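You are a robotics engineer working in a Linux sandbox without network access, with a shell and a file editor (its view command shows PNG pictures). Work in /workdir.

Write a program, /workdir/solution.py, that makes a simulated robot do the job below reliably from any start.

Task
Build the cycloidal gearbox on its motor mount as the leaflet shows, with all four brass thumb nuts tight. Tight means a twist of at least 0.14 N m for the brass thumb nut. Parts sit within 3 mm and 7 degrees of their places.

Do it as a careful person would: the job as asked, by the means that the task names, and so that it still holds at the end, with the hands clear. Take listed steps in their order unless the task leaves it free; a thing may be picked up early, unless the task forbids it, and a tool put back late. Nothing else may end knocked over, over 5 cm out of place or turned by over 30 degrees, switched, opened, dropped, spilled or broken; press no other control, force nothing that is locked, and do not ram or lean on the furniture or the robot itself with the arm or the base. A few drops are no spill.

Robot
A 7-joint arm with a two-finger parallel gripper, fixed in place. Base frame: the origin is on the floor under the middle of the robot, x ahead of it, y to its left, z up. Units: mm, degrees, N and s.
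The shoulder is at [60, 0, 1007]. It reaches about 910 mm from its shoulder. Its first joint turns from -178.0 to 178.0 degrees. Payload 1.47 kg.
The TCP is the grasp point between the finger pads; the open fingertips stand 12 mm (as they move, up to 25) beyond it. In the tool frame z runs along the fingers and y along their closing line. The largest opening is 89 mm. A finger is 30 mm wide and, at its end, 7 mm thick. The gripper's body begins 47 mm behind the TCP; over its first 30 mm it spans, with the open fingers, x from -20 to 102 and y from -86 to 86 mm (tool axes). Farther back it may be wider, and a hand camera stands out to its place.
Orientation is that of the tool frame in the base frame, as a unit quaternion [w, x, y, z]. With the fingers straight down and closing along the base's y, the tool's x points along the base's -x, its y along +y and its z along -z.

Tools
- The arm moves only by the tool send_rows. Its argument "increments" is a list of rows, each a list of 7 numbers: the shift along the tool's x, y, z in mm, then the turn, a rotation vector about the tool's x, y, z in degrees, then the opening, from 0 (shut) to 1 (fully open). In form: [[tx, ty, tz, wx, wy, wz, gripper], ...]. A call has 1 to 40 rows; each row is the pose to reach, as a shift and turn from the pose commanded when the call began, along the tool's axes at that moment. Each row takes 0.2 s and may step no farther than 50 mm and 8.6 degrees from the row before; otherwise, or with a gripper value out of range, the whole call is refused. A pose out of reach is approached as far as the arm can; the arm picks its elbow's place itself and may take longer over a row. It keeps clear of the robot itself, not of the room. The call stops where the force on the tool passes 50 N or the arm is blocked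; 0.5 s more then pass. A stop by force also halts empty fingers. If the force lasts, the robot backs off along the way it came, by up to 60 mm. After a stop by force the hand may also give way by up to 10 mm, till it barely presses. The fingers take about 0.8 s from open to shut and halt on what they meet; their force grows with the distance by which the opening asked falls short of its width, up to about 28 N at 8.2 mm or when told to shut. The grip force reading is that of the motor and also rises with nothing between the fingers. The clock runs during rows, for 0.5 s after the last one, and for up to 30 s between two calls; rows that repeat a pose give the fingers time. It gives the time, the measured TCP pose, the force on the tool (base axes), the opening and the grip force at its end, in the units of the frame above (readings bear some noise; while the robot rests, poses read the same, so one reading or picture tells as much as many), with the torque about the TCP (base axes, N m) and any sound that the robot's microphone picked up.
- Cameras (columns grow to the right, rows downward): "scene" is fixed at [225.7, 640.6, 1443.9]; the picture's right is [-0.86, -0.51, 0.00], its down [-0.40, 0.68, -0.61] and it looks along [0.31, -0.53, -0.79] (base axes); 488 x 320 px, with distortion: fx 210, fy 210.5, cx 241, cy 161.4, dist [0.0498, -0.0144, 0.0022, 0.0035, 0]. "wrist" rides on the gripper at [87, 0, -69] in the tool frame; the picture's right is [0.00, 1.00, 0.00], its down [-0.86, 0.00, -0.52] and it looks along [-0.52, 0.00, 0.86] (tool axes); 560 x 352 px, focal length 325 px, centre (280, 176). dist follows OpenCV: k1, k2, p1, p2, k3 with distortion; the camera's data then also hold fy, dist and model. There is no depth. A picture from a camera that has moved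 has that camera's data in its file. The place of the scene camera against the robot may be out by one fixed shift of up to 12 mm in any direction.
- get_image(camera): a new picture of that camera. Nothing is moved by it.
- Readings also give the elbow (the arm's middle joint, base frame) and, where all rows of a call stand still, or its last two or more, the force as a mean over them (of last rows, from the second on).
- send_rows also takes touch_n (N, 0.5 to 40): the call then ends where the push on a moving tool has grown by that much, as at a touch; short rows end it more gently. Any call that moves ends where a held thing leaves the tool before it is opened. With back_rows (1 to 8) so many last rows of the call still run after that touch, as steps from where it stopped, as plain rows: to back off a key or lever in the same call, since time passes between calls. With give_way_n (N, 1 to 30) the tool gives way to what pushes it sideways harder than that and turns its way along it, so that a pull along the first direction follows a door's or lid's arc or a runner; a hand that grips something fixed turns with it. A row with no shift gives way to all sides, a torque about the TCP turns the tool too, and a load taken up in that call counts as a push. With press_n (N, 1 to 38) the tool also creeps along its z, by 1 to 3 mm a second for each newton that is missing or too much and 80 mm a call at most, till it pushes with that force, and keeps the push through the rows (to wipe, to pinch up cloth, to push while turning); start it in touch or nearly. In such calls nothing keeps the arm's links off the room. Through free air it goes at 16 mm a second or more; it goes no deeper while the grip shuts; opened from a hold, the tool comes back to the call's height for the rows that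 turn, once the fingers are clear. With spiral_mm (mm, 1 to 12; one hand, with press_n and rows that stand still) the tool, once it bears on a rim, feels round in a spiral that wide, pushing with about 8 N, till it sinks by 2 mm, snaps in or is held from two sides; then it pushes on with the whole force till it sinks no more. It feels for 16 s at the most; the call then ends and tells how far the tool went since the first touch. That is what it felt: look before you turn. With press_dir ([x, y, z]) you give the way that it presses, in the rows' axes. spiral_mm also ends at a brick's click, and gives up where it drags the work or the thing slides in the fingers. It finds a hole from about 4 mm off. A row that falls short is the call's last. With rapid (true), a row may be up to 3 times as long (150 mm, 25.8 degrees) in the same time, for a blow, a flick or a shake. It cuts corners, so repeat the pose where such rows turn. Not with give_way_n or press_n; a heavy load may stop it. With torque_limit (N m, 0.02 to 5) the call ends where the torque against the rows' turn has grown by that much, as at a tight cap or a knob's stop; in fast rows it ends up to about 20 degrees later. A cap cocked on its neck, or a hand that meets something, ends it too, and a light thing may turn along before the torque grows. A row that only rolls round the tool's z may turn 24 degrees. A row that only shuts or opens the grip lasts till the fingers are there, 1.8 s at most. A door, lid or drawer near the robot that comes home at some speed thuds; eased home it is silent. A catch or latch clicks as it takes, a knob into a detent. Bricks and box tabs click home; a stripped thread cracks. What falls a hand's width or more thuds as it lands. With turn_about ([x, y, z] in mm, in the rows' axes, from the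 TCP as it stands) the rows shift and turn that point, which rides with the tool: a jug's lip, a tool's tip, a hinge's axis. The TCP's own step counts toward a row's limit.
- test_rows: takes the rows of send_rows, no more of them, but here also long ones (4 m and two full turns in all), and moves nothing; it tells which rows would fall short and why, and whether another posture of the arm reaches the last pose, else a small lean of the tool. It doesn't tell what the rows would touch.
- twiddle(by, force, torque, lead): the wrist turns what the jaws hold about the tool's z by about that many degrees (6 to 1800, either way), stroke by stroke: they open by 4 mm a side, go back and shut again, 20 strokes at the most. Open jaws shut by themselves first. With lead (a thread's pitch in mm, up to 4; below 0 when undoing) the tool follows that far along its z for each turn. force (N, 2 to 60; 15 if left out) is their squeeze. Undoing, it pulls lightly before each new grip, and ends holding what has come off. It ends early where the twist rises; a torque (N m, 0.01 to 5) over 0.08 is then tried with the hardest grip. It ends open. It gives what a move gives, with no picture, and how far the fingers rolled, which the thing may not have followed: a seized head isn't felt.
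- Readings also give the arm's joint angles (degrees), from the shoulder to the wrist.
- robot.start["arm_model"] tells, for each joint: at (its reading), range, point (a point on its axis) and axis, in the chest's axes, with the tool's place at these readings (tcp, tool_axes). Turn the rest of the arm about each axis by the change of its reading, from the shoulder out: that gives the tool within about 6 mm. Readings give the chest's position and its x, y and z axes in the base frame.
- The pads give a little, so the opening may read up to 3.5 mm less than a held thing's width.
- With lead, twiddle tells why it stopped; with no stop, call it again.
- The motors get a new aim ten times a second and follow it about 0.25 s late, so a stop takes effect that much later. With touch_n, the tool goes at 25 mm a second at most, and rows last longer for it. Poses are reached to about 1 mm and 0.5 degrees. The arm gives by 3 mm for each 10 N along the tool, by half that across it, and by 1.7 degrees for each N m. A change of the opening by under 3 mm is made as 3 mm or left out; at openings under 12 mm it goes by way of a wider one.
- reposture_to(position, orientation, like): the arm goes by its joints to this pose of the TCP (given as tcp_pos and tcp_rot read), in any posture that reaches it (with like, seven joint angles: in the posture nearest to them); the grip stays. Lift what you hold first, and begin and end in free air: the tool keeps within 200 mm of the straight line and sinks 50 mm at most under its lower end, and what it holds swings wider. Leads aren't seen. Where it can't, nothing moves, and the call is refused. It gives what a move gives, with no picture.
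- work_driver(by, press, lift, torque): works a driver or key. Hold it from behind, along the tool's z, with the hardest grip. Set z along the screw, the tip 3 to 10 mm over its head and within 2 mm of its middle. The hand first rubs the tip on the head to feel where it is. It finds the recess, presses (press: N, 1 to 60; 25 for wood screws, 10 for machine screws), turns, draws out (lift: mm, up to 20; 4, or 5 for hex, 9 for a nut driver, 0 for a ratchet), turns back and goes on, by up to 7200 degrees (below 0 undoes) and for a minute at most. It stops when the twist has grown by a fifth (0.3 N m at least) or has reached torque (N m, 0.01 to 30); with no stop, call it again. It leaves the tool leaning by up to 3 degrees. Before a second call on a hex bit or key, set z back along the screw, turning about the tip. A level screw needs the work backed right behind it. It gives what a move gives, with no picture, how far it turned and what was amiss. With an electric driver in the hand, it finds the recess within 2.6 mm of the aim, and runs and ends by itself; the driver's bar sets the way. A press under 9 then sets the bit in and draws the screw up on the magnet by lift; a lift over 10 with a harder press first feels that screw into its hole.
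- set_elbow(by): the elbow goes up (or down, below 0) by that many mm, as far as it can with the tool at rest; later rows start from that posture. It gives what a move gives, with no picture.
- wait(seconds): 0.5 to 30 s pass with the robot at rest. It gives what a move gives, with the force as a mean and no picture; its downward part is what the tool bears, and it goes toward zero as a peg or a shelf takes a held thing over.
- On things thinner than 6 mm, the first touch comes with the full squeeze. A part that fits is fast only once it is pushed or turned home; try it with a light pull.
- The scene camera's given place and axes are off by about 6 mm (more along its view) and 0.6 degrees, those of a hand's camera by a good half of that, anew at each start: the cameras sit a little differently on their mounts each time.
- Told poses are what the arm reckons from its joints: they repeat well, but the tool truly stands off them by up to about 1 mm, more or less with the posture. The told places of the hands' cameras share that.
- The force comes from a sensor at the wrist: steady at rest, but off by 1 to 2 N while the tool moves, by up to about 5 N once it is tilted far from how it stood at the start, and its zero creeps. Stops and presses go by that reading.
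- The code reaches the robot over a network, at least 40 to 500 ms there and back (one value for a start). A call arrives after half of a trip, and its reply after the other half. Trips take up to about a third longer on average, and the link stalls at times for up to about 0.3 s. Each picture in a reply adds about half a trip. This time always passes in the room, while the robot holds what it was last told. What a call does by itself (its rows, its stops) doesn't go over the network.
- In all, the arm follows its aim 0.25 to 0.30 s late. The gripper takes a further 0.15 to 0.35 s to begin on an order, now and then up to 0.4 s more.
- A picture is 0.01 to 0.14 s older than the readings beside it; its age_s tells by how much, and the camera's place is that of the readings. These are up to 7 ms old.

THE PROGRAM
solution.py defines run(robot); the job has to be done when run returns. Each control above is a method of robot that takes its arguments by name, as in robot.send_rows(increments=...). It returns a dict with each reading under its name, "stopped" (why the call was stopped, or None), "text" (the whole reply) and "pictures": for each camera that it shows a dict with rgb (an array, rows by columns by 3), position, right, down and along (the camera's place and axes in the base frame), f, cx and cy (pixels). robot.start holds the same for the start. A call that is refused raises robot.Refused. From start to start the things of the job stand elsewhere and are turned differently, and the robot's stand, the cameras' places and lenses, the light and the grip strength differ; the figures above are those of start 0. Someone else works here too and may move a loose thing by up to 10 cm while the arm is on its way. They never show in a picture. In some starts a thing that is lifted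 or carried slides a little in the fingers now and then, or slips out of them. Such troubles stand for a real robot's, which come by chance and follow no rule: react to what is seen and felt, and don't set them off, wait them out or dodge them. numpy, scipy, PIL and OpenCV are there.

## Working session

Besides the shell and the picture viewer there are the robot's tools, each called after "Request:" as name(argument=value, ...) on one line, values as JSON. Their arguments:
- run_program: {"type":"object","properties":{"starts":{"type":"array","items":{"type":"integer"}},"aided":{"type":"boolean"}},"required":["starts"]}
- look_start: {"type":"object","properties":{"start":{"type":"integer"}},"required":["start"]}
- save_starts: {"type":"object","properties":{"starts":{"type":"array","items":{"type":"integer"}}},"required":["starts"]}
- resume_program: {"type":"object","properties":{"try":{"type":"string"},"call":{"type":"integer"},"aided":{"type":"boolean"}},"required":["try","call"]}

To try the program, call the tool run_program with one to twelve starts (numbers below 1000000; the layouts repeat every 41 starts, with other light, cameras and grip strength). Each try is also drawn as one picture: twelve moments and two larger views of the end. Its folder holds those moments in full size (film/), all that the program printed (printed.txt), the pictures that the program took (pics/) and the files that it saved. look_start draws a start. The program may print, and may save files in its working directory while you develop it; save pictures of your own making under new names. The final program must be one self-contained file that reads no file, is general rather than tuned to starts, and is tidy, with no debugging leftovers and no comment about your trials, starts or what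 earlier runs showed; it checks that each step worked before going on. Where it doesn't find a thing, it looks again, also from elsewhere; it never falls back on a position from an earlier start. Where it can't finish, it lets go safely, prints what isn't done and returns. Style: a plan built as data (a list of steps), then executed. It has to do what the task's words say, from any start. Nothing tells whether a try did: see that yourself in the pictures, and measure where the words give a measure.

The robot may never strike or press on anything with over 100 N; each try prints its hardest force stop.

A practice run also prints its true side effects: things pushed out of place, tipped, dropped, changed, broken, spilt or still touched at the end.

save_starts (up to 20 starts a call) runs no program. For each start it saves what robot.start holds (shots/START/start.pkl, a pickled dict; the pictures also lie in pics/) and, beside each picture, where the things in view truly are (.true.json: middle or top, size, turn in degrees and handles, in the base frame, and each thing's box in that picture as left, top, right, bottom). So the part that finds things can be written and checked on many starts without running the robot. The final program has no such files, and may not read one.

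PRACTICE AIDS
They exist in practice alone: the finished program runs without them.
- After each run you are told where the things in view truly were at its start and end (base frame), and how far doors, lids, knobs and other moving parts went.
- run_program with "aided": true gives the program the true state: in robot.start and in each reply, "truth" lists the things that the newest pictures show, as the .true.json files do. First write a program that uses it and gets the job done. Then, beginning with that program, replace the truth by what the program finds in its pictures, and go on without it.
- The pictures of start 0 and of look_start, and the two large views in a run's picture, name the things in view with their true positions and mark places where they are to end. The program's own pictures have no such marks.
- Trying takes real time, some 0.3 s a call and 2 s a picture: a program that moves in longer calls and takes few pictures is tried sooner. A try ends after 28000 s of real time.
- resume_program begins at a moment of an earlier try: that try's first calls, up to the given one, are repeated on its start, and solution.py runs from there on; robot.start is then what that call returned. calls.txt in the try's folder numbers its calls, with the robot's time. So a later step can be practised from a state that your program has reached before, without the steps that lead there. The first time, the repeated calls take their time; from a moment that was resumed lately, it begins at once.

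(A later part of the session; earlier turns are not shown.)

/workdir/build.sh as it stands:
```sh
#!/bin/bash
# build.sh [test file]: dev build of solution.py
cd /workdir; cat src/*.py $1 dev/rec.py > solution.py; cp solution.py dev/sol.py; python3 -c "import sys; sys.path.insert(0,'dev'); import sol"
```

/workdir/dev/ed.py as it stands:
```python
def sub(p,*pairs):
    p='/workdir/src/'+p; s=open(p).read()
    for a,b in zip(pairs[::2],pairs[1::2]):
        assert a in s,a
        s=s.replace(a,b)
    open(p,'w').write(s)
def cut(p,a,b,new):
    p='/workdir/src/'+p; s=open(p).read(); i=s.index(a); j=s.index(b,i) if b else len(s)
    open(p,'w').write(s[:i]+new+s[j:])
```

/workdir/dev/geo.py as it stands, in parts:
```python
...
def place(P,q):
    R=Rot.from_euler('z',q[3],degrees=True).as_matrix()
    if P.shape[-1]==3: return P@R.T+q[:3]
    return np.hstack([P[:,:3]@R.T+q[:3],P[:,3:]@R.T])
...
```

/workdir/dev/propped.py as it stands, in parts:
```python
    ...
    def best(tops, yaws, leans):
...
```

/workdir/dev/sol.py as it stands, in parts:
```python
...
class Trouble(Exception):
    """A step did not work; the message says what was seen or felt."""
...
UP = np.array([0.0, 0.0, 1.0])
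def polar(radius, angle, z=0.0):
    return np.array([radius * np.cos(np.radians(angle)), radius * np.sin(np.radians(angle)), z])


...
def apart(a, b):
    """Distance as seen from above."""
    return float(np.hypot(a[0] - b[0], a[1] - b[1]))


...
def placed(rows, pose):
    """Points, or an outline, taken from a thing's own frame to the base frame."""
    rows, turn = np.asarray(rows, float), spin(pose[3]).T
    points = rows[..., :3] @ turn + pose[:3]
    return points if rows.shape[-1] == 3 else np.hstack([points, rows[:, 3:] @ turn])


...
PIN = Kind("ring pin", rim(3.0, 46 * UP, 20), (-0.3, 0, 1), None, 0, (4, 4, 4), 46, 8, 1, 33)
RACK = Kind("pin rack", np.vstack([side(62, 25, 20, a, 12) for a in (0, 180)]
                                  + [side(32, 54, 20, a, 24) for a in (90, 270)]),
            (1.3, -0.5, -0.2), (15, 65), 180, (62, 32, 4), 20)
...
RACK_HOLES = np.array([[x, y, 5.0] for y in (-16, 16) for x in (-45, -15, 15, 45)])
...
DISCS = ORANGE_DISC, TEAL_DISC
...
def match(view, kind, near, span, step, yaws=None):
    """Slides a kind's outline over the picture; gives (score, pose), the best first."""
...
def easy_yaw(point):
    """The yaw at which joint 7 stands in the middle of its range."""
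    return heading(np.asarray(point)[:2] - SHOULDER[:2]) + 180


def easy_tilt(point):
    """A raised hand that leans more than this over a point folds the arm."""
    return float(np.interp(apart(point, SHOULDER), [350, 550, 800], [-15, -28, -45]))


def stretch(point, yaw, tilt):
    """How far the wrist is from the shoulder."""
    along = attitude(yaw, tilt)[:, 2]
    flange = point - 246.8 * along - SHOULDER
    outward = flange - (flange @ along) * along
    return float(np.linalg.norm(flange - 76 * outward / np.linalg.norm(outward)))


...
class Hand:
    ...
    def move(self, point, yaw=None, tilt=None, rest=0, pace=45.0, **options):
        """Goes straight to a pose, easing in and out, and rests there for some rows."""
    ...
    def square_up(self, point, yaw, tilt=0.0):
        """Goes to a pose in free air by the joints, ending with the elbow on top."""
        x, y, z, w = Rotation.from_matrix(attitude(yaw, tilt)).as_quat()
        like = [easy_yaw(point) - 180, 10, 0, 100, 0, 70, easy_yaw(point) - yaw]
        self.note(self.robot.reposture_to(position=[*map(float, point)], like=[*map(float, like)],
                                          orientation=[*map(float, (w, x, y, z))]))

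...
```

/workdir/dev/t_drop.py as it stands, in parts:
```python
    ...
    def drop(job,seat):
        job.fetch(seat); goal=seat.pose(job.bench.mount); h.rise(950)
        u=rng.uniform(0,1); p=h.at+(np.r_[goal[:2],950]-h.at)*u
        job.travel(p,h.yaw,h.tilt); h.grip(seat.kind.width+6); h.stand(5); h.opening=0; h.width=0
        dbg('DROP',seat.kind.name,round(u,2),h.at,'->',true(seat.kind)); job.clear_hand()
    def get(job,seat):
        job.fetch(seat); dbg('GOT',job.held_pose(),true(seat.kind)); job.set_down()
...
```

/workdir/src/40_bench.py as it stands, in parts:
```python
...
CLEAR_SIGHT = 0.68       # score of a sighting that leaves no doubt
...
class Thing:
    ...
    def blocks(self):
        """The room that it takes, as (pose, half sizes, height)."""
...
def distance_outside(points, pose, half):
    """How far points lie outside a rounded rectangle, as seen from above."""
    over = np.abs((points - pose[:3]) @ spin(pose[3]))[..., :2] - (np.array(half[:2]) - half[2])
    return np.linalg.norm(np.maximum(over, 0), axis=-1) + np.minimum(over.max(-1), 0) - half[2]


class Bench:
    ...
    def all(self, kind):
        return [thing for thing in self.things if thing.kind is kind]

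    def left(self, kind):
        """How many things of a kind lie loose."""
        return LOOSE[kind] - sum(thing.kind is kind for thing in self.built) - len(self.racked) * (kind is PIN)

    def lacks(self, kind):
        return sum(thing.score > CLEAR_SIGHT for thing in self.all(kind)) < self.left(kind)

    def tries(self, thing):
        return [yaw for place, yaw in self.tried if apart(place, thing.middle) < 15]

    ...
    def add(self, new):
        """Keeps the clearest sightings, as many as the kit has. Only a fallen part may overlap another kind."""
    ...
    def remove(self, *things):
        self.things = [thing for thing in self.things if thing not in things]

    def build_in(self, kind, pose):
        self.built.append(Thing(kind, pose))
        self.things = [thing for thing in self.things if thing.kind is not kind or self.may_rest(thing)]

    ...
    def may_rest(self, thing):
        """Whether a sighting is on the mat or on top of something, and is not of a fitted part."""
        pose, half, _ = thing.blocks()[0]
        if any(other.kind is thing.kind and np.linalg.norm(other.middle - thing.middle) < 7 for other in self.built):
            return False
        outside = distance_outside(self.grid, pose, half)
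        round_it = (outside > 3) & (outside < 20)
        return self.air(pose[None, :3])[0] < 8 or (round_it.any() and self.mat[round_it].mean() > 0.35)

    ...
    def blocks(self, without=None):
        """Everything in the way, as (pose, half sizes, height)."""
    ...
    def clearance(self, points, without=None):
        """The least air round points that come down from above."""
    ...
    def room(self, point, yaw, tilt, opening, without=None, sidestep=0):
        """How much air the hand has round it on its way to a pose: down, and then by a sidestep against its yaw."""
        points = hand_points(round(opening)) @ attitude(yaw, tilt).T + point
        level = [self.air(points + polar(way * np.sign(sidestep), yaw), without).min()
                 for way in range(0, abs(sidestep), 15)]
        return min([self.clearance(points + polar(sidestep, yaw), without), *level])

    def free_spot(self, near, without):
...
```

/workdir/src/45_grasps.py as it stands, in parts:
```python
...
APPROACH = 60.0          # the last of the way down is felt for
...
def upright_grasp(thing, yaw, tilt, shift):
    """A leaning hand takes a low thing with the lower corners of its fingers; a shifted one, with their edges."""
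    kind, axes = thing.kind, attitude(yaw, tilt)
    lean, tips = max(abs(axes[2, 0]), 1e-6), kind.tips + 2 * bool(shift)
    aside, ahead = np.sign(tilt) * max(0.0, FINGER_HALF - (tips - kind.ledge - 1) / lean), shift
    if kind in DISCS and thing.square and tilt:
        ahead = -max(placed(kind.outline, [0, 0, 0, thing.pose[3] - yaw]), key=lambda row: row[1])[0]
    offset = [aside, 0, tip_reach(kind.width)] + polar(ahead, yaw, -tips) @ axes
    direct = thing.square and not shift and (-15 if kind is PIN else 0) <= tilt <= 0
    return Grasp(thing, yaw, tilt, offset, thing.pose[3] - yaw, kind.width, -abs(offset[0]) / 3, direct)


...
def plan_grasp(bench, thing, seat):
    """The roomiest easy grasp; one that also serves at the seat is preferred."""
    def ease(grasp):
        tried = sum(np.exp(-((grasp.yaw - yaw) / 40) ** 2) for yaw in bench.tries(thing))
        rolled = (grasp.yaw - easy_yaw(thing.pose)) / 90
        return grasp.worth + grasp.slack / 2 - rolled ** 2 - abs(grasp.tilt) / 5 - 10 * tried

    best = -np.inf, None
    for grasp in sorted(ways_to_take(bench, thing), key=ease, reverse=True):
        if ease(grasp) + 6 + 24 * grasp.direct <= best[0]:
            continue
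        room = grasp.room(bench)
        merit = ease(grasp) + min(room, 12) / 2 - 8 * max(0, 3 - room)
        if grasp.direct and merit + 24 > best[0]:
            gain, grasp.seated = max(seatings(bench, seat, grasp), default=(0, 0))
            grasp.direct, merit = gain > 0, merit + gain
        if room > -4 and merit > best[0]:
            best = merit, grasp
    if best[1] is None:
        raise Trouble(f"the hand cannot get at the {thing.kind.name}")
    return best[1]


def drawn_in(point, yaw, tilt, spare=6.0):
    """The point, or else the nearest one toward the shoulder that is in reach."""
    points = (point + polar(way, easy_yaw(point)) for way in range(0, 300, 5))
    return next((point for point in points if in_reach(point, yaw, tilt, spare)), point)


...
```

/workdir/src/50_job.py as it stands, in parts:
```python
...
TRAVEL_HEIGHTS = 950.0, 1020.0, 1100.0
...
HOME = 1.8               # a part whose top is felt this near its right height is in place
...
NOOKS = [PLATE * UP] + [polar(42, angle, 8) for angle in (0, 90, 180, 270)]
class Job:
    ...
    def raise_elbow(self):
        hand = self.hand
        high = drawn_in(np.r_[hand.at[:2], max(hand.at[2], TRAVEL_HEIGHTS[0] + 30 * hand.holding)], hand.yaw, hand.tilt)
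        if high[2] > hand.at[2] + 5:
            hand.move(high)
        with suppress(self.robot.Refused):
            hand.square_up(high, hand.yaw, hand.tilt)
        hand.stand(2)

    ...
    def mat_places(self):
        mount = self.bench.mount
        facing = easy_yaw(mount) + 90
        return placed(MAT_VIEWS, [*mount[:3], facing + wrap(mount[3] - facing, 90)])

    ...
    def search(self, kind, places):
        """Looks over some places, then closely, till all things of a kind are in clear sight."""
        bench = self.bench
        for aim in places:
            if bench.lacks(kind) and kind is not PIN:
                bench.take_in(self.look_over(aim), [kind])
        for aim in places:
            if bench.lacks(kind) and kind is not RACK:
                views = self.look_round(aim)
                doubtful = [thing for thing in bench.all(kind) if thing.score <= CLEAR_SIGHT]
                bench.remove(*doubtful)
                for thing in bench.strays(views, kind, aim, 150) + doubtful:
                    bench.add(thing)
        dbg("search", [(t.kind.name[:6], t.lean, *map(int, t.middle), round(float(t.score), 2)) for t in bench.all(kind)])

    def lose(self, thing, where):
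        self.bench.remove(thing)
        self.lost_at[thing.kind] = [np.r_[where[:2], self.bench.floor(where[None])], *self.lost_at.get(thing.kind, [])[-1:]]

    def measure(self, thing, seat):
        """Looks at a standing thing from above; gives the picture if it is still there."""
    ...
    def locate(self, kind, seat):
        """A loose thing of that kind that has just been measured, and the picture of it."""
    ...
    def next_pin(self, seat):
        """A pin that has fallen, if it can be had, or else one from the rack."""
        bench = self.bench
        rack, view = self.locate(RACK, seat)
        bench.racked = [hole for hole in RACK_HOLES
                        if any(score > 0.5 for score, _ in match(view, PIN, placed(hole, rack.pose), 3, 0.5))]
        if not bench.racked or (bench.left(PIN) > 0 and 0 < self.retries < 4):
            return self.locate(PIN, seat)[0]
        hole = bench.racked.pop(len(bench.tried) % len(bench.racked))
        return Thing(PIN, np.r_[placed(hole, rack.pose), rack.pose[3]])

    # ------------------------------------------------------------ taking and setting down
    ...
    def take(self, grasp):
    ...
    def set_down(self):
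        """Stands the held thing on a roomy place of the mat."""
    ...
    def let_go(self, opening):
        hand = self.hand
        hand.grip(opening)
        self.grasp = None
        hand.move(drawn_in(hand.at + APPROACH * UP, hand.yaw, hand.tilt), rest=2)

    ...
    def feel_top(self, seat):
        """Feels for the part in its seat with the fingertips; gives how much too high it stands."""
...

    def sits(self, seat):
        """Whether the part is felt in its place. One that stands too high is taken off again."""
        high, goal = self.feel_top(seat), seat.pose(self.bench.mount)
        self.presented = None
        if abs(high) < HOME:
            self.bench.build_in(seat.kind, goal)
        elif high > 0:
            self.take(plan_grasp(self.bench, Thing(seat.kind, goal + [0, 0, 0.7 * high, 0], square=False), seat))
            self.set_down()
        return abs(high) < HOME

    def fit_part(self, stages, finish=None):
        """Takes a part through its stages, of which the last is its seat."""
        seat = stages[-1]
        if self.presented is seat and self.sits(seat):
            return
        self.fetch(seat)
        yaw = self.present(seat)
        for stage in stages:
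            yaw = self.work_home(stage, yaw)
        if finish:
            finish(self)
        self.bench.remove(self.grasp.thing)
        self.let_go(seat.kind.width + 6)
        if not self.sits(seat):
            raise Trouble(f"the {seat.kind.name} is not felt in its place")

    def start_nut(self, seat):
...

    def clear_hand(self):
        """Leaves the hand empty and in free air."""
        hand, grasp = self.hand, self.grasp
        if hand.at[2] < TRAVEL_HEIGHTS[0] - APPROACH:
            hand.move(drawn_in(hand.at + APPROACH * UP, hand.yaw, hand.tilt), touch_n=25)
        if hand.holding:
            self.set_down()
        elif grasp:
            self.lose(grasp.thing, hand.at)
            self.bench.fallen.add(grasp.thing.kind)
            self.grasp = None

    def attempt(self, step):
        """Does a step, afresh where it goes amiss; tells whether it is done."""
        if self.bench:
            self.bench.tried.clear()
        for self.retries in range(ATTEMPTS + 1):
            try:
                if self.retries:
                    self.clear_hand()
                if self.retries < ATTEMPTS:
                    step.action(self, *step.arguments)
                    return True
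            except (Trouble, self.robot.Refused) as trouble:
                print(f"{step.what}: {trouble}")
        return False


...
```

```bash
cd /workdir && sed -n 272,348p src/50_job.py; cat dev/dr.py dev/f.sh; python3 dev/dr.py 032 | cut -c1-900
```

```text
    def close_on(self, grasp):
        hand, thing, self.grasp = self.hand, grasp.thing, grasp
        hand.grip(0)
        grasp.offset = np.where([1, 0, 1], (thing.pose[:3] - hand.at) @ hand.axes, grasp.offset)
        grasp.twist += grasp.yaw - hand.yaw
        width, (less, more) = hand.width, (3.5, 3.5) if thing.square else (4.5, 6)
        if not grasp.width - less < width < grasp.width + more:
            hand.grip(grasp.width + grasp.slack)
            raise Trouble(f"the fingers stopped {width:.0f} mm apart on the {thing.kind.name}")

    def set_down(self):
        """Stands the held thing on a roomy place of the mat."""
        hand, bench, grasp = self.hand, self.bench, self.grasp
        thing, place = grasp.thing, bench.free_spot(hand.at, grasp.thing)
        tilt, opening = grasp.tilt + grasp.righting, grasp.width + 10

        def landing(yaw):
            carried = grasp.carried(np.zeros(3), yaw, tilt)
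            return place - np.r_[carried.middle[:2], carried.points(thing.kind.hull)[:, 2].min()]

        def merit(yaw):
            point = landing(yaw)
            room = min(bench.room(point, yaw, tilt, opening, thing), 25)
            ease = min(stretch(point, yaw, tilt), 320) / 10 - abs(yaw - easy_yaw(place)) / 15 - abs(yaw - hand.yaw) / 20
            return room + ease + 100 * in_reach(point + APPROACH * UP, yaw, tilt)

        yaw = max(easy_yaw(place) + np.arange(-120, 121, 20), key=merit)
        point = landing(yaw)
        self.travel(point + APPROACH * UP * bool(grasp.righting), yaw, max(tilt, easy_tilt(point)))
        hand.move(point + (APPROACH if tilt else 20) * UP, yaw, tilt, rest=1)
        if hand.move(point + 8 * UP, touch_n=4):
            hand.creep(-20 * UP, 1.5)
        dbg("set down", self.held_pose(), hand.at - point, "roll", yaw - easy_yaw(place), tilt, hand.joints)
        thing.pose, thing.lean = np.r_[place, hand.yaw + grasp.twist], 0
        bench.remove(thing)
        bench.things.append(thing)
        self.let_go(opening)
        hand.move([*hand.at[:2], TRAVEL_HEIGHTS[0] - 10], tilt=max(tilt, easy_tilt(point)))

    def let_go(self, opening):
        hand = self.hand
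        hand.grip(opening)
        self.grasp = None
        hand.move(drawn_in(hand.at + APPROACH * UP, hand.yaw, hand.tilt), rest=2)

    def fetch(self, seat):
        """Gets a part into the hand as its seat needs it, by way of a better place where need be."""
        for _ in range(6):
            thing = self.next_pin(seat) if seat.kind is PIN else self.locate(seat.kind, seat)[0]
            if thing.kind is FLANGE and plan_grasp(self.bench, thing, seat).direct:
                _, *pose = max(self.outlooks(thing.pose[:3], thing, (18,), (240, 290, 340), (0, 60)), key=lambda outlook: outlook[0])
                thing.pose[3] = flange_yaw(self.look_from(*pose), thing.pose)
            self.take(plan_grasp(self.bench, thing, seat))
            if self.grasp.direct:
                return
            self.set_down()
        raise Trouble(f"the {seat.kind.name} cannot be held as its seat needs it")

    # ------------------------------------------------------------ building

    def present(self, seat):
        """Carries the part over its seat and gives the tool's yaw. A large part may have turned on the way."""
        hand, grasp, goal = self.hand, self.grasp, seat.pose(self.bench.mount)
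        yaw = grasp.seated - grasp.twist
        if apart(hand.at, goal) > 160:
            self.travel(grasp.point(goal, yaw) + polar(125, heading(hand.at - goal[:3])), yaw, grasp.tilt)
        self.presented = seat
        self.travel(grasp.point(goal, yaw), yaw, grasp.tilt, pace=16)
        hand.move(grasp.point(goal, yaw) + (max(seat.entry, STUD_TOP) - seat.at[2] + 12) * UP, rest=2)
        if seat.kind in (*DISCS, COVER):
            view, held = hand.look(), self.held_pose()
            for score, pose in match(view, seat.kind, held[:3], 9, 0.8, held[3] + np.arange(-21, 22, 3))[:1]:
                turned = refine([view], seat.kind, pose, rise=3)[0][3] - held[3]
                dbg("in hand", score, refine([view], seat.kind, pose, rise=3)[0] - held)
                if score > 0.3:
                    grasp.twist, yaw = grasp.twist + turned, yaw - turned
# dr.py RUNPREFIX: one line per drop: where it landed (mount frame) and how the recovery went
import sys,re,glob,numpy as np
for f in sorted(glob.glob(f'/workdir/runs/{sys.argv[1]}*/log.txt')):
    log=open(f).read(); M=np.array(re.search(r'mount \[([^\]]*)\]',log)[1].split(),float); out=[]
    c,s=np.cos(np.radians(M[3])),np.sin(np.radians(M[3]))
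    for m in re.finditer(r'@(\d+) DROP ([a-z ]+) ([\d.]+) \[([^\]]*)\] ->(.*)',log):
        rest=log[m.end():]; e=re.search(r'@(\d+) (DROP|--- step|PRINT Not|PRINT The)',rest); seg=rest[:e.start()] if e else rest
        P=[(np.array(a.split(','),float)-M[:3],t) for a,t in re.findall(r'\[([^\]]*)\]t(\d+)',m[5])]
        P=[(p,t) for p,t in P if not (abs(p[2]-104.5)<1.5 and 'nut' in m[2])] 
        w=''.join(f"{p[0]*c+p[1]*s:.0f},{-p[0]*s+p[1]*c:.0f},{p[2]:.0f}t{t}" for p,t in P[:1])
        out.append(f"@{m[1]} {m[2][-4:].strip()} {w} {'.'*seg.count('set down')}{'!'*(seg.count('PRINT')-1)}{'FAIL' if 'FAILED' in seg else ''}")
    print(f.split('/')[3][9:],' | '.join(out))
#!/bin/bash
# f.sh RUN stepA stepB lines [width]
/workdir/dev/lg.sh $1 ${5:-130} | awk "/step $2 /,/step $3 /" | grep -v "pin ra\|A Up\|standing 0.0\|--- step" | sed -E 's/\.[0-9]+ /. /3g' | uniq | head -$4
10 @60 cam 118,-163,4t0  | @115 bush 128,19,4t0  | @170 disc -5,3,73t19 .!!!! | @355 cam -80,76,4t0  | @414 bush 2,-0,66t0  | @471 disc 105,-62,15t25 . | @563 pin   | @647 pin   | @718 pin   | @815 pin   | @834 pin   | @908 pin -192,6,4t90 .. | @1049 pin -174,27,24t90 .!!!!!FAIL
13 @61 cam -112,-48,4t0  | @145 bush -134,-70,4t0  | @202 disc 20,-34,89t90 . | @303 cam 82,-98,4t0  | @376 bush 1,1,66t0 . | @481 disc 121,-41,4t0  | @538 pin   | @620 pin -111,51,4t90 . | @729 pin   | @764 pin   | @837 pin   | @894 pin   | @966 pin  FAIL
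16 @85 bush 81,123,4t0  | @141 disc -76,67,7t174 . | @243 cam 87,-7,4t0  | @316 bush 38,-70,4t0  | @376 disc 107,-62,4t0  | @440 pin 11,7,84t90 . | @552 pin   | @627 pin -80,103,4t90 .. | @776 pin   | @845 pin   | @878 pin   | @920 pin -49,-32,9t90 .. | @1134 pin 0,-32,73t180 FAIL
19 @48 cam 36,-12,9t180 !!!!!!FAIL
2 @48 cam 146,74,8t90 !!!!!!FAIL
33 @50 cam 463,-224,8t90 !!!!!!FAIL
4 @46 cam 202,16,8t90 . | @179 disc 127,-13,4t0  | @239 cam 22,-42,64t180 .!! | @415 bush 110,55,4t0  | @468 disc -96,63,13t163 .!! | @584 pin   | @656 pin -100,27,4t90 .!!!!!!FAIL
8 @46 cam -63,-108,4t0 . | @121 bush 84,-12,4t180  | @161 disc -4,34,69t16  | @178 cam 135,-46,4t180  | @267 bush 3,-0,66t0  | @318 disc 135,8,4t180  | @381 pin -40,-21,64t90 .. | @585 pin   | @657 pin -138,87,24t90 . | @768 pin 0,32,73t180 .....!!!!!!FAIL
```

```bash
cd /workdir && grep -n "set down" runs/032_start4/log.txt | tail -1; awk '/@656 DROP/,0' runs/032_start4/log.txt | grep -A14 "set down" | cut -c1-260 | head -24; echo; grep -h "set down" runs/03*/log.txt | grep -E "roll [-0-9.]+ -(5|6|7)" | cut -c1-220 | head -30
```

```text
738:@707 set down [277.58 367.59 738.97  59.7 ] [-0.31 -0.16 -0.94] roll 0.0 -70.0 [125.7, 92.0, -45.2, 157.9, 21.7, -92.6, 74.8]
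@707 set down [277.58 367.59 738.97  59.7 ] [-0.31 -0.16 -0.94] roll 0.0 -70.0 [125.7, 92.0, -45.2, 157.9, 21.7, -92.6, 74.8]
   #708 send t1613.0 [264.9, 346.0, 762.0] F[-0.4, -0.2, -0.3] Mz0.05 w17.6 j3=-45.2 j7=74.8  
   #709 send t1615.1 [264.8, 346.0, 822.0] F[-0.6, 0.0, -0.3] Mz0.02 w17.6 j3=-57.0 j7=75.3  
   #710 send t1617.8 [264.6, 345.8, 922.1] F[-0.3, -0.3, -0.7] Mz0.04 w17.6 j3=-113.8 j7=104.9  
@710 PRINT fit ring pin 2: the arm did not get to [265. 346. 940. 239. -18.]: out of reach
@710 search [('pin ra', 0.0, 322, 549, 750, 1.0)]
   #711 send t1619.6 [264.4, 345.9, 921.9] F[-0.4, -0.4, -0.4] Mz0.04 w88.8 j3=-113.6 j7=105.0  
@711 PRINT fit ring pin 2: the arm did not get to [265. 346. 950. 239. -27.]: out of reach
@711 search [('pin ra', 0.0, 322, 549, 750, 1.0)]
   #712 send t1620.7 [264.5, 345.9, 921.9] F[-0.4, -0.2, -0.7] Mz0.03 w88.8 j3=-113.6 j7=105.0  
@712 PRINT fit ring pin 2: the arm did not get to [264. 346. 950. 240. -26.]: out of reach
@712 search [('pin ra', 0.0, 322, 549, 750, 1.0)]
   #713 send t1621.9 [264.5, 345.9, 921.9] F[-0.4, -0.2, -0.4] Mz0.03 w88.8 j3=-113.6 j7=105.0  
@713 PRINT fit ring pin 2: the arm did not get to [264. 346. 950. 240. -26.]: out of reach
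@713 search [('pin ra', 0.0, 322, 549, 750, 1.0)]

@132 set down [524.19 180.19 739.62 121.2 ] [ 0.27  0.07 -0.38] roll 100.0 -70.0 [-15.2, 57.9, 15.1, 84.2, 40.0, 88.8, -143.3]
@324 set down [508.85 161.32 744.59  51.72] [-0.89 -0.7   0.66] roll 120.0 -70.0 [-5.5, 71.1, 11.6, 57.2, 31.0, 108.5, -143.1]
@356 set down [524.65 180.68 741.25 120.8 ] [0.66 0.5  1.24] roll 100.0 -70.0 [-24.9, 60.7, 28.4, 85.4, 30.2, 83.8, -137.5]
@557 set down [516.38 152.65 774.09 260.99] [ 0.07 -0.2   1.31] roll 60.0 -65.0 [4.6, 29.9, -8.9, 127.4, 86.8, 68.7, -154.8]
@587 set down [522.72 172.87 746.93  81.29] [-0.2   0.11  0.82] roll 60.0 -70.0 [-16.4, 34.0, 12.2, 125.3, 82.1, 64.4, -156.8]
@721 set down [227.71 472.93 740.19  20.48] [-0.28  0.76  0.19] roll 0.0 -5.0 [59.0, 22.1, 11.1, 126.7, -9.3, 26.8, 6.8]
@216 set down [ 513.26 -334.34  786.23  183.09] [0.69 0.15 0.18] roll 40.0 -70.0 [-125.1, 86.7, 69.8, 135.2, 13.9, -8.3, -113.8]
@189 set down [ 430.33 -401.84  785.66  132.18] [-0.4  -0.39 -0.28] roll 0.0 -70.0 [-58.6, 53.5, 11.4, 140.3, -0.7, -82.9, -9.8]
@363 set down [469.   121.04 772.76 175.19] [ 0.61 -0.09  0.03] roll -20.0 -65.0 [30.1, 16.5, 0.4, 156.1, -142.6, 59.5, 174.9]
@392 set down [485.12 119.34 746.53  -4.72] [ 0.64 -0.55  0.41] roll -20.0 -70.0 [25.9, 17.7, 5.1, 156.9, -143.2, 66.7, 175.4]
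@545 set down [485.98 119.73 751.57 175.22] [ 0.95  0.04 -0.65] roll -20.0 -70.0 [-73.0, -86.9, 132.1, 158.8, 27.3, -49.3, 84.5]
@574 set down [490.72 119.78 745.01  -4.64] [1.13 0.56 2.58] roll -20.0 -70.0 [19.9, 22.4, 11.3, 155.8, -143.3, 70.9, 174.8]
@662 set down [ 466.32 -117.94  743.11  403.95] [0.25 0.61 0.78] roll 60.0 -70.0 [-41.2, 30.6, -6.2, 136.0, 85.3, 73.6, -166.0]
@227 set down [ 429.04 -285.48  739.73   22.05] [-0.55  0.34 -0.27] roll 60.0 -70.0 [-49.1, 32.6, -19.2, 130.5, 89.1, 79.9, -160.8]
@143 set down [250.13 433.57 741.33   6.15] [0.12 0.21 1.38] roll -60.0 -70.0 [114.7, 33.0, -19.9, 129.8, -77.6, 61.5, 158.6]
@1521 set down [610.95 114.91 742.48 472.  ] [-0.04  0.09  0.15] roll 100.0 -70.0 [-39.4, 81.5, 53.4, 66.4, 5.2, 84.1, -118.5]
@1649 set down [583.17 103.49 754.21 311.8 ] [ 0.64 -0.74  0.12] roll 120.0 -70.0 [-14.8, 87.8, 25.0, 28.7, 22.2, 117.3, -132.1]
@1681 set down [581.05 106.49 743.27 132.  ] [ 1.27 -0.89  0.9 ] roll 120.0 -70.0 [-14.7, 89.1, 26.8, 26.5, 20.8, 118.1, -131.5]
@961 set down [423.03 284.98 744.41 189.79] [-0.01  0.3   0.39] roll 60.0 -60.0 [25.9, 55.4, -23.1, 118.5, -89.2, -78.7, 9.3]
@998 set down [392.61 281.45 785.54 -79.61] [ 0.21  0.7  -0.43] roll 60.0 -70.0 [24.4, 29.7, -16.5, 135.3, 86.4, 78.5, -163.7]
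@47 set down [528.02 109.13 740.19 193.28] [-0.56 -0.58  0.18] roll 0.0 -5.0 [7.4, 19.1, 5.5, 131.7, -4.4, 24.2, 3.4]
@244 set down [ 475.61 -290.09  748.96    5.21] [ 0.63  0.32 -0.66] roll 40.0 -70.0 [-51.1, 30.9, -4.8, 135.5, 114.5, 66.1, -165.9]
@676 set down [528.99 109.89 738.81 -46.5 ] [ 0.68 -0.01 -1.05] roll -60.0 -70.0 [61.0, 34.0, -20.2, 128.3, -77.8, 60.9, 157.4]
@229 set down [ 511.52 -343.68  740.07    2.34] [0.22 0.02 0.08] roll 0.0 -5.0 [-28.4, 31.9, -9.3, 110.5, 8.8, 33.6, -5.8]
@485 set down [ 415.07 -428.26  786.25  190.09] [-0.33 -0.45  0.35] roll 60.0 -70.0 [-72.6, 38.9, -2.3, 114.4, 86.6, 70.6, -151.9]
@709 set down [ 423.16 -431.96  785.89  190.04] [-0.25 -0.15 -0.03] roll 60.0 -70.0 [-103.4, 46.5, 33.8, 113.5, 68.7, 50.5, -146.9]
@1034 set down [ 307.69 -412.74  743.4   -28.44] [ 0.54  0.13 -0.55] roll -60.0 -50.0 [-45.0, 26.9, 4.4, 126.5, -81.2, 50.9, 145.3]
@1069 set down [ 340.19 -431.97  785.07  162.54] [ 0.83  0.04 -0.84] roll 40.0 -70.0 [-104.3, 30.8, 25.1, 135.7, 107.6, 52.4, -168.3]
@91 set down [559.43 227.87 750.96 204.64] [ 0.75 -0.34  0.69] roll 0.0 -70.0 [33.3, 56.3, -9.0, 136.8, 0.6, -82.6, 8.3]
@530 set down [509.62 223.84 744.01  71.67] [-0.4   0.14  4.01] roll 0.0 -5.0 [38.0, 22.3, -11.1, 126.6, 8.5, 26.7, -5.7]
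```

```bash
cd /workdir && for r in 13 16; do grep -E "PRINT|DROP" runs/032_start$r/log.txt | tail -4 | cut -c1-200; done;  awk '/@768 DROP/,0' runs/032_start8/log.txt | grep -v "^   #" | cut -c1-170 | head -30
```

```text
@894 DROP ring pin 0.0 [ 606.9 -116.5  922. ] -> 
@894 PRINT fit ring pin 7: dropped
@966 DROP ring pin 0.0 [616.3 -47.3 920.8] -> 
@966 PRINT fit ring pin 8: dropped
@920 DROP ring pin 0.0 [ 457.6 -193.7  912.8] -> [455, -151, 749]t90
@920 PRINT fit ring pin 7: dropped
@1134 DROP ring pin 0.0 [ 502.4 -104.   911.5] -> [455, -200, 813]t180
@1134 PRINT fit ring pin 8: dropped
@768 DROP ring pin 0.0 [338.1 529.9 848.2] -> [402, 402, 813]t180
@768 PRINT fit ring pin 4: dropped
@769 search [('pin ra', 0.0, 304, 565, 749, 1.0)]
@772 look 0.87
@772 A Up [304.76 565.08 739.98 105.19]
@787 search [('ring p', 0, 315, 591, 784, 0.79)]
@802 standing 0.79 [316.46 591.91 759.8    0.  ] -0.19
@802 take [316.46 591.91 759.8    0.  ] roll -44.07 tilt 0 0.0 False room 12.39 22 [ 0.   -0.   57.87] 0
@815 set down [ 71.42 480.79 739.6   66.27] [ 0.12  0.6  -0.4 ] roll 0.0 0.0 [70.9, 18.0, 17.8, 125.9, -8.9, 37.1, 6.3]
@818 search [('pin ra', 0.0, 304, 565, 749, 1.0)]
@821 look 0.87
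@821 A Up [304.74 565.26 739.98 105.09]
@821 search [('ring p', 0, 71, 479, 763, 1.0)]
@838 standing 0.75 [ 71.67 480.82 740.29   0.  ] 0.3
@845 look 0.67
@845 A Up [ 71.66 481.02 739.98   0.  ]
@845 take [ 71.66 481.02 739.98   0.  ] roll 1.39 tilt 0 0.0 True room 42.89 22 [ 0.    0.   57.87] 0
@855 offer [ 0.69  0.65 20.21]
@860 pressed [-0.01  1.05 20.31]
@865 spiral [ 0.88  0.58 17.91]
@871 spiral [-1.22 -2.31 16.31]
@874 pressed [-1.3  -2.3  16.21]
@877 spiral [-3.92 -1.84 14.31]
@877 PRINT fit ring pin 4: the ring pin stays 14 mm over its seat
@882 set down [467.9  132.25 734.58 -72.22] [ 0.77  0.22 -5.41] roll 0.0 0.0 [39.6, 10.9, -21.3, 137.2, 7.6, 33.0, -5.7]
@891 felt nothing
@891 search [('pin ra', 0.0, 304, 565, 749, 1.0)]
@894 look 0.87
@894 A Up [304.47 565.2  739.98 105.19]
@894 search [('ring p', 0, 467, 131, 763, 1.0)]
```

```bash
cd /workdir && cp -r src dev/src_032 && cat > /tmp/e1.py <<'EOF'
import sys; sys.path.insert(0,'/workdir/dev')
from ed import *
sub('50_job.py',
'''        if high[2] > hand.at[2] + 5:
            hand.move(high)
        with suppress(self.robot.Refused):
            hand.square_up(high, hand.yaw, hand.tilt)
''','''        with suppress(Trouble):
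            hand.move(high)
        with suppress(self.robot.Refused):
            hand.square_up(high, hand.yaw, max(hand.tilt, easy_tilt(high)))
''',
'''            ease = min(stretch(point, yaw, tilt), 320) / 10 - abs(yaw - easy_yaw(place)) / 15 - abs(yaw - hand.yaw) / 20
''','''            folded = abs(abs(yaw - easy_yaw(place)) - 90 * (tilt < -45))
            ease = min(stretch(point, yaw, tilt), 320) / 10 - folded / 10 - abs(yaw - hand.yaw) / 20
''',
'''        bench.racked = [hole for hole in RACK_HOLES
                        if any(score > 0.5 for score, _ in match(view, PIN, placed(hole, rack.pose), 3, 0.5))]
        if not bench.racked or (bench.left(PIN) > 0 and 0 < self.retries < 4):
            return self.locate(PIN, seat)[0]
        hole = bench.racked.pop(len(bench.tried) % len(bench.racked))
        return Thing(PIN, np.r_[placed(hole, rack.pose), rack.pose[3]])
''','''
        def pin(hole):
            return Thing(PIN, np.r_[placed(hole, rack.pose), rack.pose[3]])

        bench.racked = [hole for hole in RACK_HOLES if len(bench.tries(pin(hole))) < 2
                        and any(score > 0.5 for score, _ in match(view, PIN, pin(hole).pose[:3], 3, 0.5))]
        if not bench.racked or (bench.left(PIN) > 0 and 0 < self.retries < 4):
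            return self.locate(PIN, seat)[0]
        return pin(bench.racked.pop(len(bench.tried) % len(bench.racked)))
''',
'''        bench = self.bench
        for _ in range(4):
            self.search(kind, self.lost_at.get(kind, []))
            if not any(thing.score > CLEAR_SIGHT for thing in bench.all(kind)) and (kind in self.lost_at or not bench.all(kind)):
                last = self.lost_at.get(kind, [self.hand.at])[0]
                nooks = placed(NOOKS, bench.mount) if kind in bench.fallen else []
                self.search(kind, sorted([*self.mat_places(), *nooks], key=lambda place: apart(place, last)))
''','''        bench = self.bench
        elsewhere = [*self.mat_places(), *(placed(NOOKS, bench.mount) if kind in bench.fallen else [])]
        for _ in range(4):
            self.search(kind, self.lost_at.get(kind, []))
            if not any(thing.score > CLEAR_SIGHT or kind not in self.lost_at for thing in bench.all(kind)):
                last = self.lost_at.get(kind, [self.hand.at])[0]
                self.search(kind, sorted(elsewhere, key=lambda place: apart(place, last)))
                elsewhere = []
''',
'''        """Gets a part into the hand as its seat needs it, by way of a better place where need be."""
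''','''        """Gets a part into the hand as its seat needs it, by way of a better place where need be."""
        if self.retries in (2, 4):
            self.make_room(seat.kind)
''',
'''    def fetch(self, seat):
''','''    def make_room(self, kind):
        """Sets aside a loose part that stands close by a place where a thing of that kind could not be had."""
        bench = self.bench
        for thing in bench.things:
            pose, half, _ = thing.blocks()[0]
            close = any(distance_outside(place, pose, half) < kind.size + 15 for place, _ in bench.tried)
            if close and thing.square and thing.kind not in (kind, RACK) and self.measure(thing, None):
                self.take(plan_grasp(bench, thing, None))
                self.set_down()
                return

    def fetch(self, seat):
''',
'''        if self.presented is seat and self.sits(seat):
            return
''','''        if self.presented is seat and self.slipped_home(seat):
            return
''',
'''        self.bench.remove(self.grasp.thing)
        self.let_go(seat.kind.width + 6)
        if not self.sits(seat):
            raise Trouble(f"the {seat.kind.name} is not felt in its place")
''','''        thing = self.grasp.thing
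        self.bench.remove(thing)
        self.let_go(seat.kind.width + 6)
        if not self.sits(seat):
            self.drop(thing)
            raise Trouble(f"the {seat.kind.name} is not felt in its place")
''',
'''        if hand.at[2] < TRAVEL_HEIGHTS[0] - APPROACH:
            hand.move(drawn_in(hand.at + APPROACH * UP, hand.yaw, hand.tilt), touch_n=25)
        if hand.holding:
            self.set_down()
        elif grasp:
            self.lose(grasp.thing, hand.at)
            self.bench.fallen.add(grasp.thing.kind)
            self.grasp = None
''','''        if hand.at[2] < TRAVEL_HEIGHTS[0] - APPROACH:
            with suppress(Trouble):
                hand.move(drawn_in(hand.at + APPROACH * UP, hand.yaw, hand.tilt), touch_n=25)
        if grasp and not hand.holding:
            self.drop(grasp.thing)
        if abs(hand.joints[2]) > 60 or hand.joints[5] < -20:
            self.raise_elbow()
        if hand.holding:
            self.set_down()
''',
'''    def clear_hand(self):
''','''    def drop(self, thing):
        """Notes that a thing has got away somewhere under the hand."""
        self.lose(thing, self.hand.at)
        self.bench.fallen.add(thing.kind)
        self.grasp = None

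    def slipped_home(self, seat):
        """Whether a part lost over its seat has gone home. A flat one feels the same beside it, so it is taken again."""
        kind, flat = seat.kind, seat.kind.height < 10
        if flat:
            self.search(kind, self.lost_at.get(kind, [])[:1])
        self.presented = None
        return self.bench.lacks(kind) and self.sits(seat, trusted=not flat)

    def clear_hand(self):
''',
'except (Trouble, self.robot.Refused) as trouble:','except (Trouble, self.robot.Refused) as trouble:')
cut('50_job.py','    def sits(self','    def fit_part','''    def sits(self, seat, trusted=True):
        """Whether the part is felt in its place. One that stands too high, or is not trusted, is taken off again."""
        high, goal = self.feel_top(seat), seat.pose(self.bench.mount)
        self.presented = None
        if trusted and abs(high) < HOME:
            self.bench.build_in(seat.kind, goal)
            return True
        if high > -HOME:
            self.take(plan_grasp(self.bench, Thing(seat.kind, goal + [0, 0, 0.7 * high, 0], square=False), None))
            self.set_down()
        return False

''')
sub('45_grasps.py',
'''        if grasp.direct and merit + 24 > best[0]:
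''','''        if seat and grasp.direct and merit + 24 > best[0]:
''',
'''    if best[1] is None:
''','''    if best[1] is None:
        bench.tried.append((thing.middle, np.inf))
''',
'''    if kind in DISCS and thing.square and tilt:
''','''    if tilt < -45:
        ahead = (-tilt - 40) / 5
    elif kind in DISCS and thing.square and tilt:
''')
sub('40_bench.py',
'''        if any(other.kind is thing.kind and np.linalg.norm(other.middle - thing.middle) < 7 for other in self.built):
            return False
''','''        near = [7, 7, max(7, thing.kind.height / 2)]
        if any(other.kind is thing.kind and all(abs(other.middle - thing.middle) < near) for other in self.built):
            return False
''',
'''        return min([self.clearance(points + polar(sidestep, yaw), without), *level])
''','''        return min([self.clearance(points + polar(sidestep, yaw), without), *[min(air, 4 * air) for air in level]])
''')
EOF
python3 /tmp/e1.py && ./build.sh && awk '/@48 DROP/,0' runs/032_start19/log.txt | grep -E "take|PRINT" | cut -c1-200 | head; cat dev/chk.py | head -40
```

```text
@48 PRINT fit red cam: dropped
@139 take [ 476.35 -138.2   745.71    4.  ] roll -90.14 tilt 0 0.0 False room -3.78 30 [ 0.    0.   27.59] -60
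@145 PRINT fit red cam: the hand met something on its way to the red cam
@162 take [ 476.17 -137.91  746.      0.  ] roll 108.33 tilt 0 0.0 False room -3.7 30 [ 0.    0.   27.59] 60
@168 PRINT fit red cam: the hand met something on its way to the red cam
@185 take [ 476.   -138.12  745.88    0.  ] roll -94.13 tilt 0 0.0 False room -3.43 30 [ 0.    0.   27.59] -60
@191 PRINT fit red cam: the hand met something on its way to the red cam
@208 take [ 476.43 -138.44  746.      4.  ] roll 114.19 tilt -60 0.0 False room -1.74 23 [-15.43   0.    26.34] 60
@215 PRINT fit red cam: the fingers hold nothing
@474 PRINT fit red cam: no loose red cam is found
import sys,time; sys.path.insert(0,'/workdir/dev')
from cases import *
for name in sys.argv[1:]:
  kind=S._KINDS[name]; false=[]
  seat=[ (s.arguments[0][-1] if isinstance(s.arguments[0],list) else s.arguments[0]) for s in S.PLAN[2:]]; seat=[s for s in seat if s.kind is kind][-1]
  out=[]
  for i,d in enumerate(cases(name)):
    b=d['bench']; b.racked=[h for h in S.RACK_HOLES if any(np.linalg.norm(S.placed(h,r.pose)+[0,0,23]-t['centre'])<8 for t in d['truth'] for r in b.all(S.RACK))]; b.fallen={kind}; b.tried=[]
    T=[t for t in d['truth'] if name.split()[-1] in t['name'] and name.split()[0] in t['name']]
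    b.things=[t for t in b.things if t.kind is not kind or any(np.linalg.norm(t.middle-x['centre'])<5 and np.linalg.norm(d['c']-x['centre'])>3 for x in T)]
    near=np.r_[d['c'][:2]+[25,-20],b.mount[2]]
    F=[f for f in b.strays(d['views'][2:],kind,near,150) if b.may_rest(f) and not any(b.explains(t,f) for t in b.things)]
    true=[f for f in F if np.linalg.norm(f.middle-d['c'])<8]
    bad=[f for f in F if min(np.linalg.norm(f.middle-t['centre']) for t in T)>=8]
    s=f"{i}:t{d['tilt']:.0f} "+(f"{true[0].score:.2f}" if true else 'MISS')+(f"/{bad[0].score:.2f}" if bad else '')
    if true:
        try: g=S.plan_grasp(b,true[0],seat); s+=f" G{g.tilt},{g.righting:.0f},{g.room(b):.0f},w{g.width:.0f},s{g.sidestep}"
        except S.Trouble as e: s+=' NOGRASP'
    out.append(s); false+=[(f.score,i,f,d) for f in bad[:1]]
  print(' | '.join(out))
  ims=[]
  for sc,i,f,d in sorted(false,key=lambda x:-x[0])[:18]:
    for v in d['views'][2:6:2]:
        ims.append(overlay(v,[np.c_[f.points(np.array([[0,0,0],[0,0,kind.height]])),np.zeros((2,3))]],f.middle,half=40,scale=2,gamma=0.9))
    cv2.putText(ims[-2],f"{i} {sc:.2f} l{f.lean} z{f.middle[2]-740:.0f}",(2,12),0,0.45,(255,255,0))
  montage(ims,6)
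```

```bash
cd /workdir && sed -i 's/min(air, 4 \* air)/min(air, 2 * air)/' src/40_bench.py && ./build.sh && cp -r src dev/src_033
```

```text
(no output)
```

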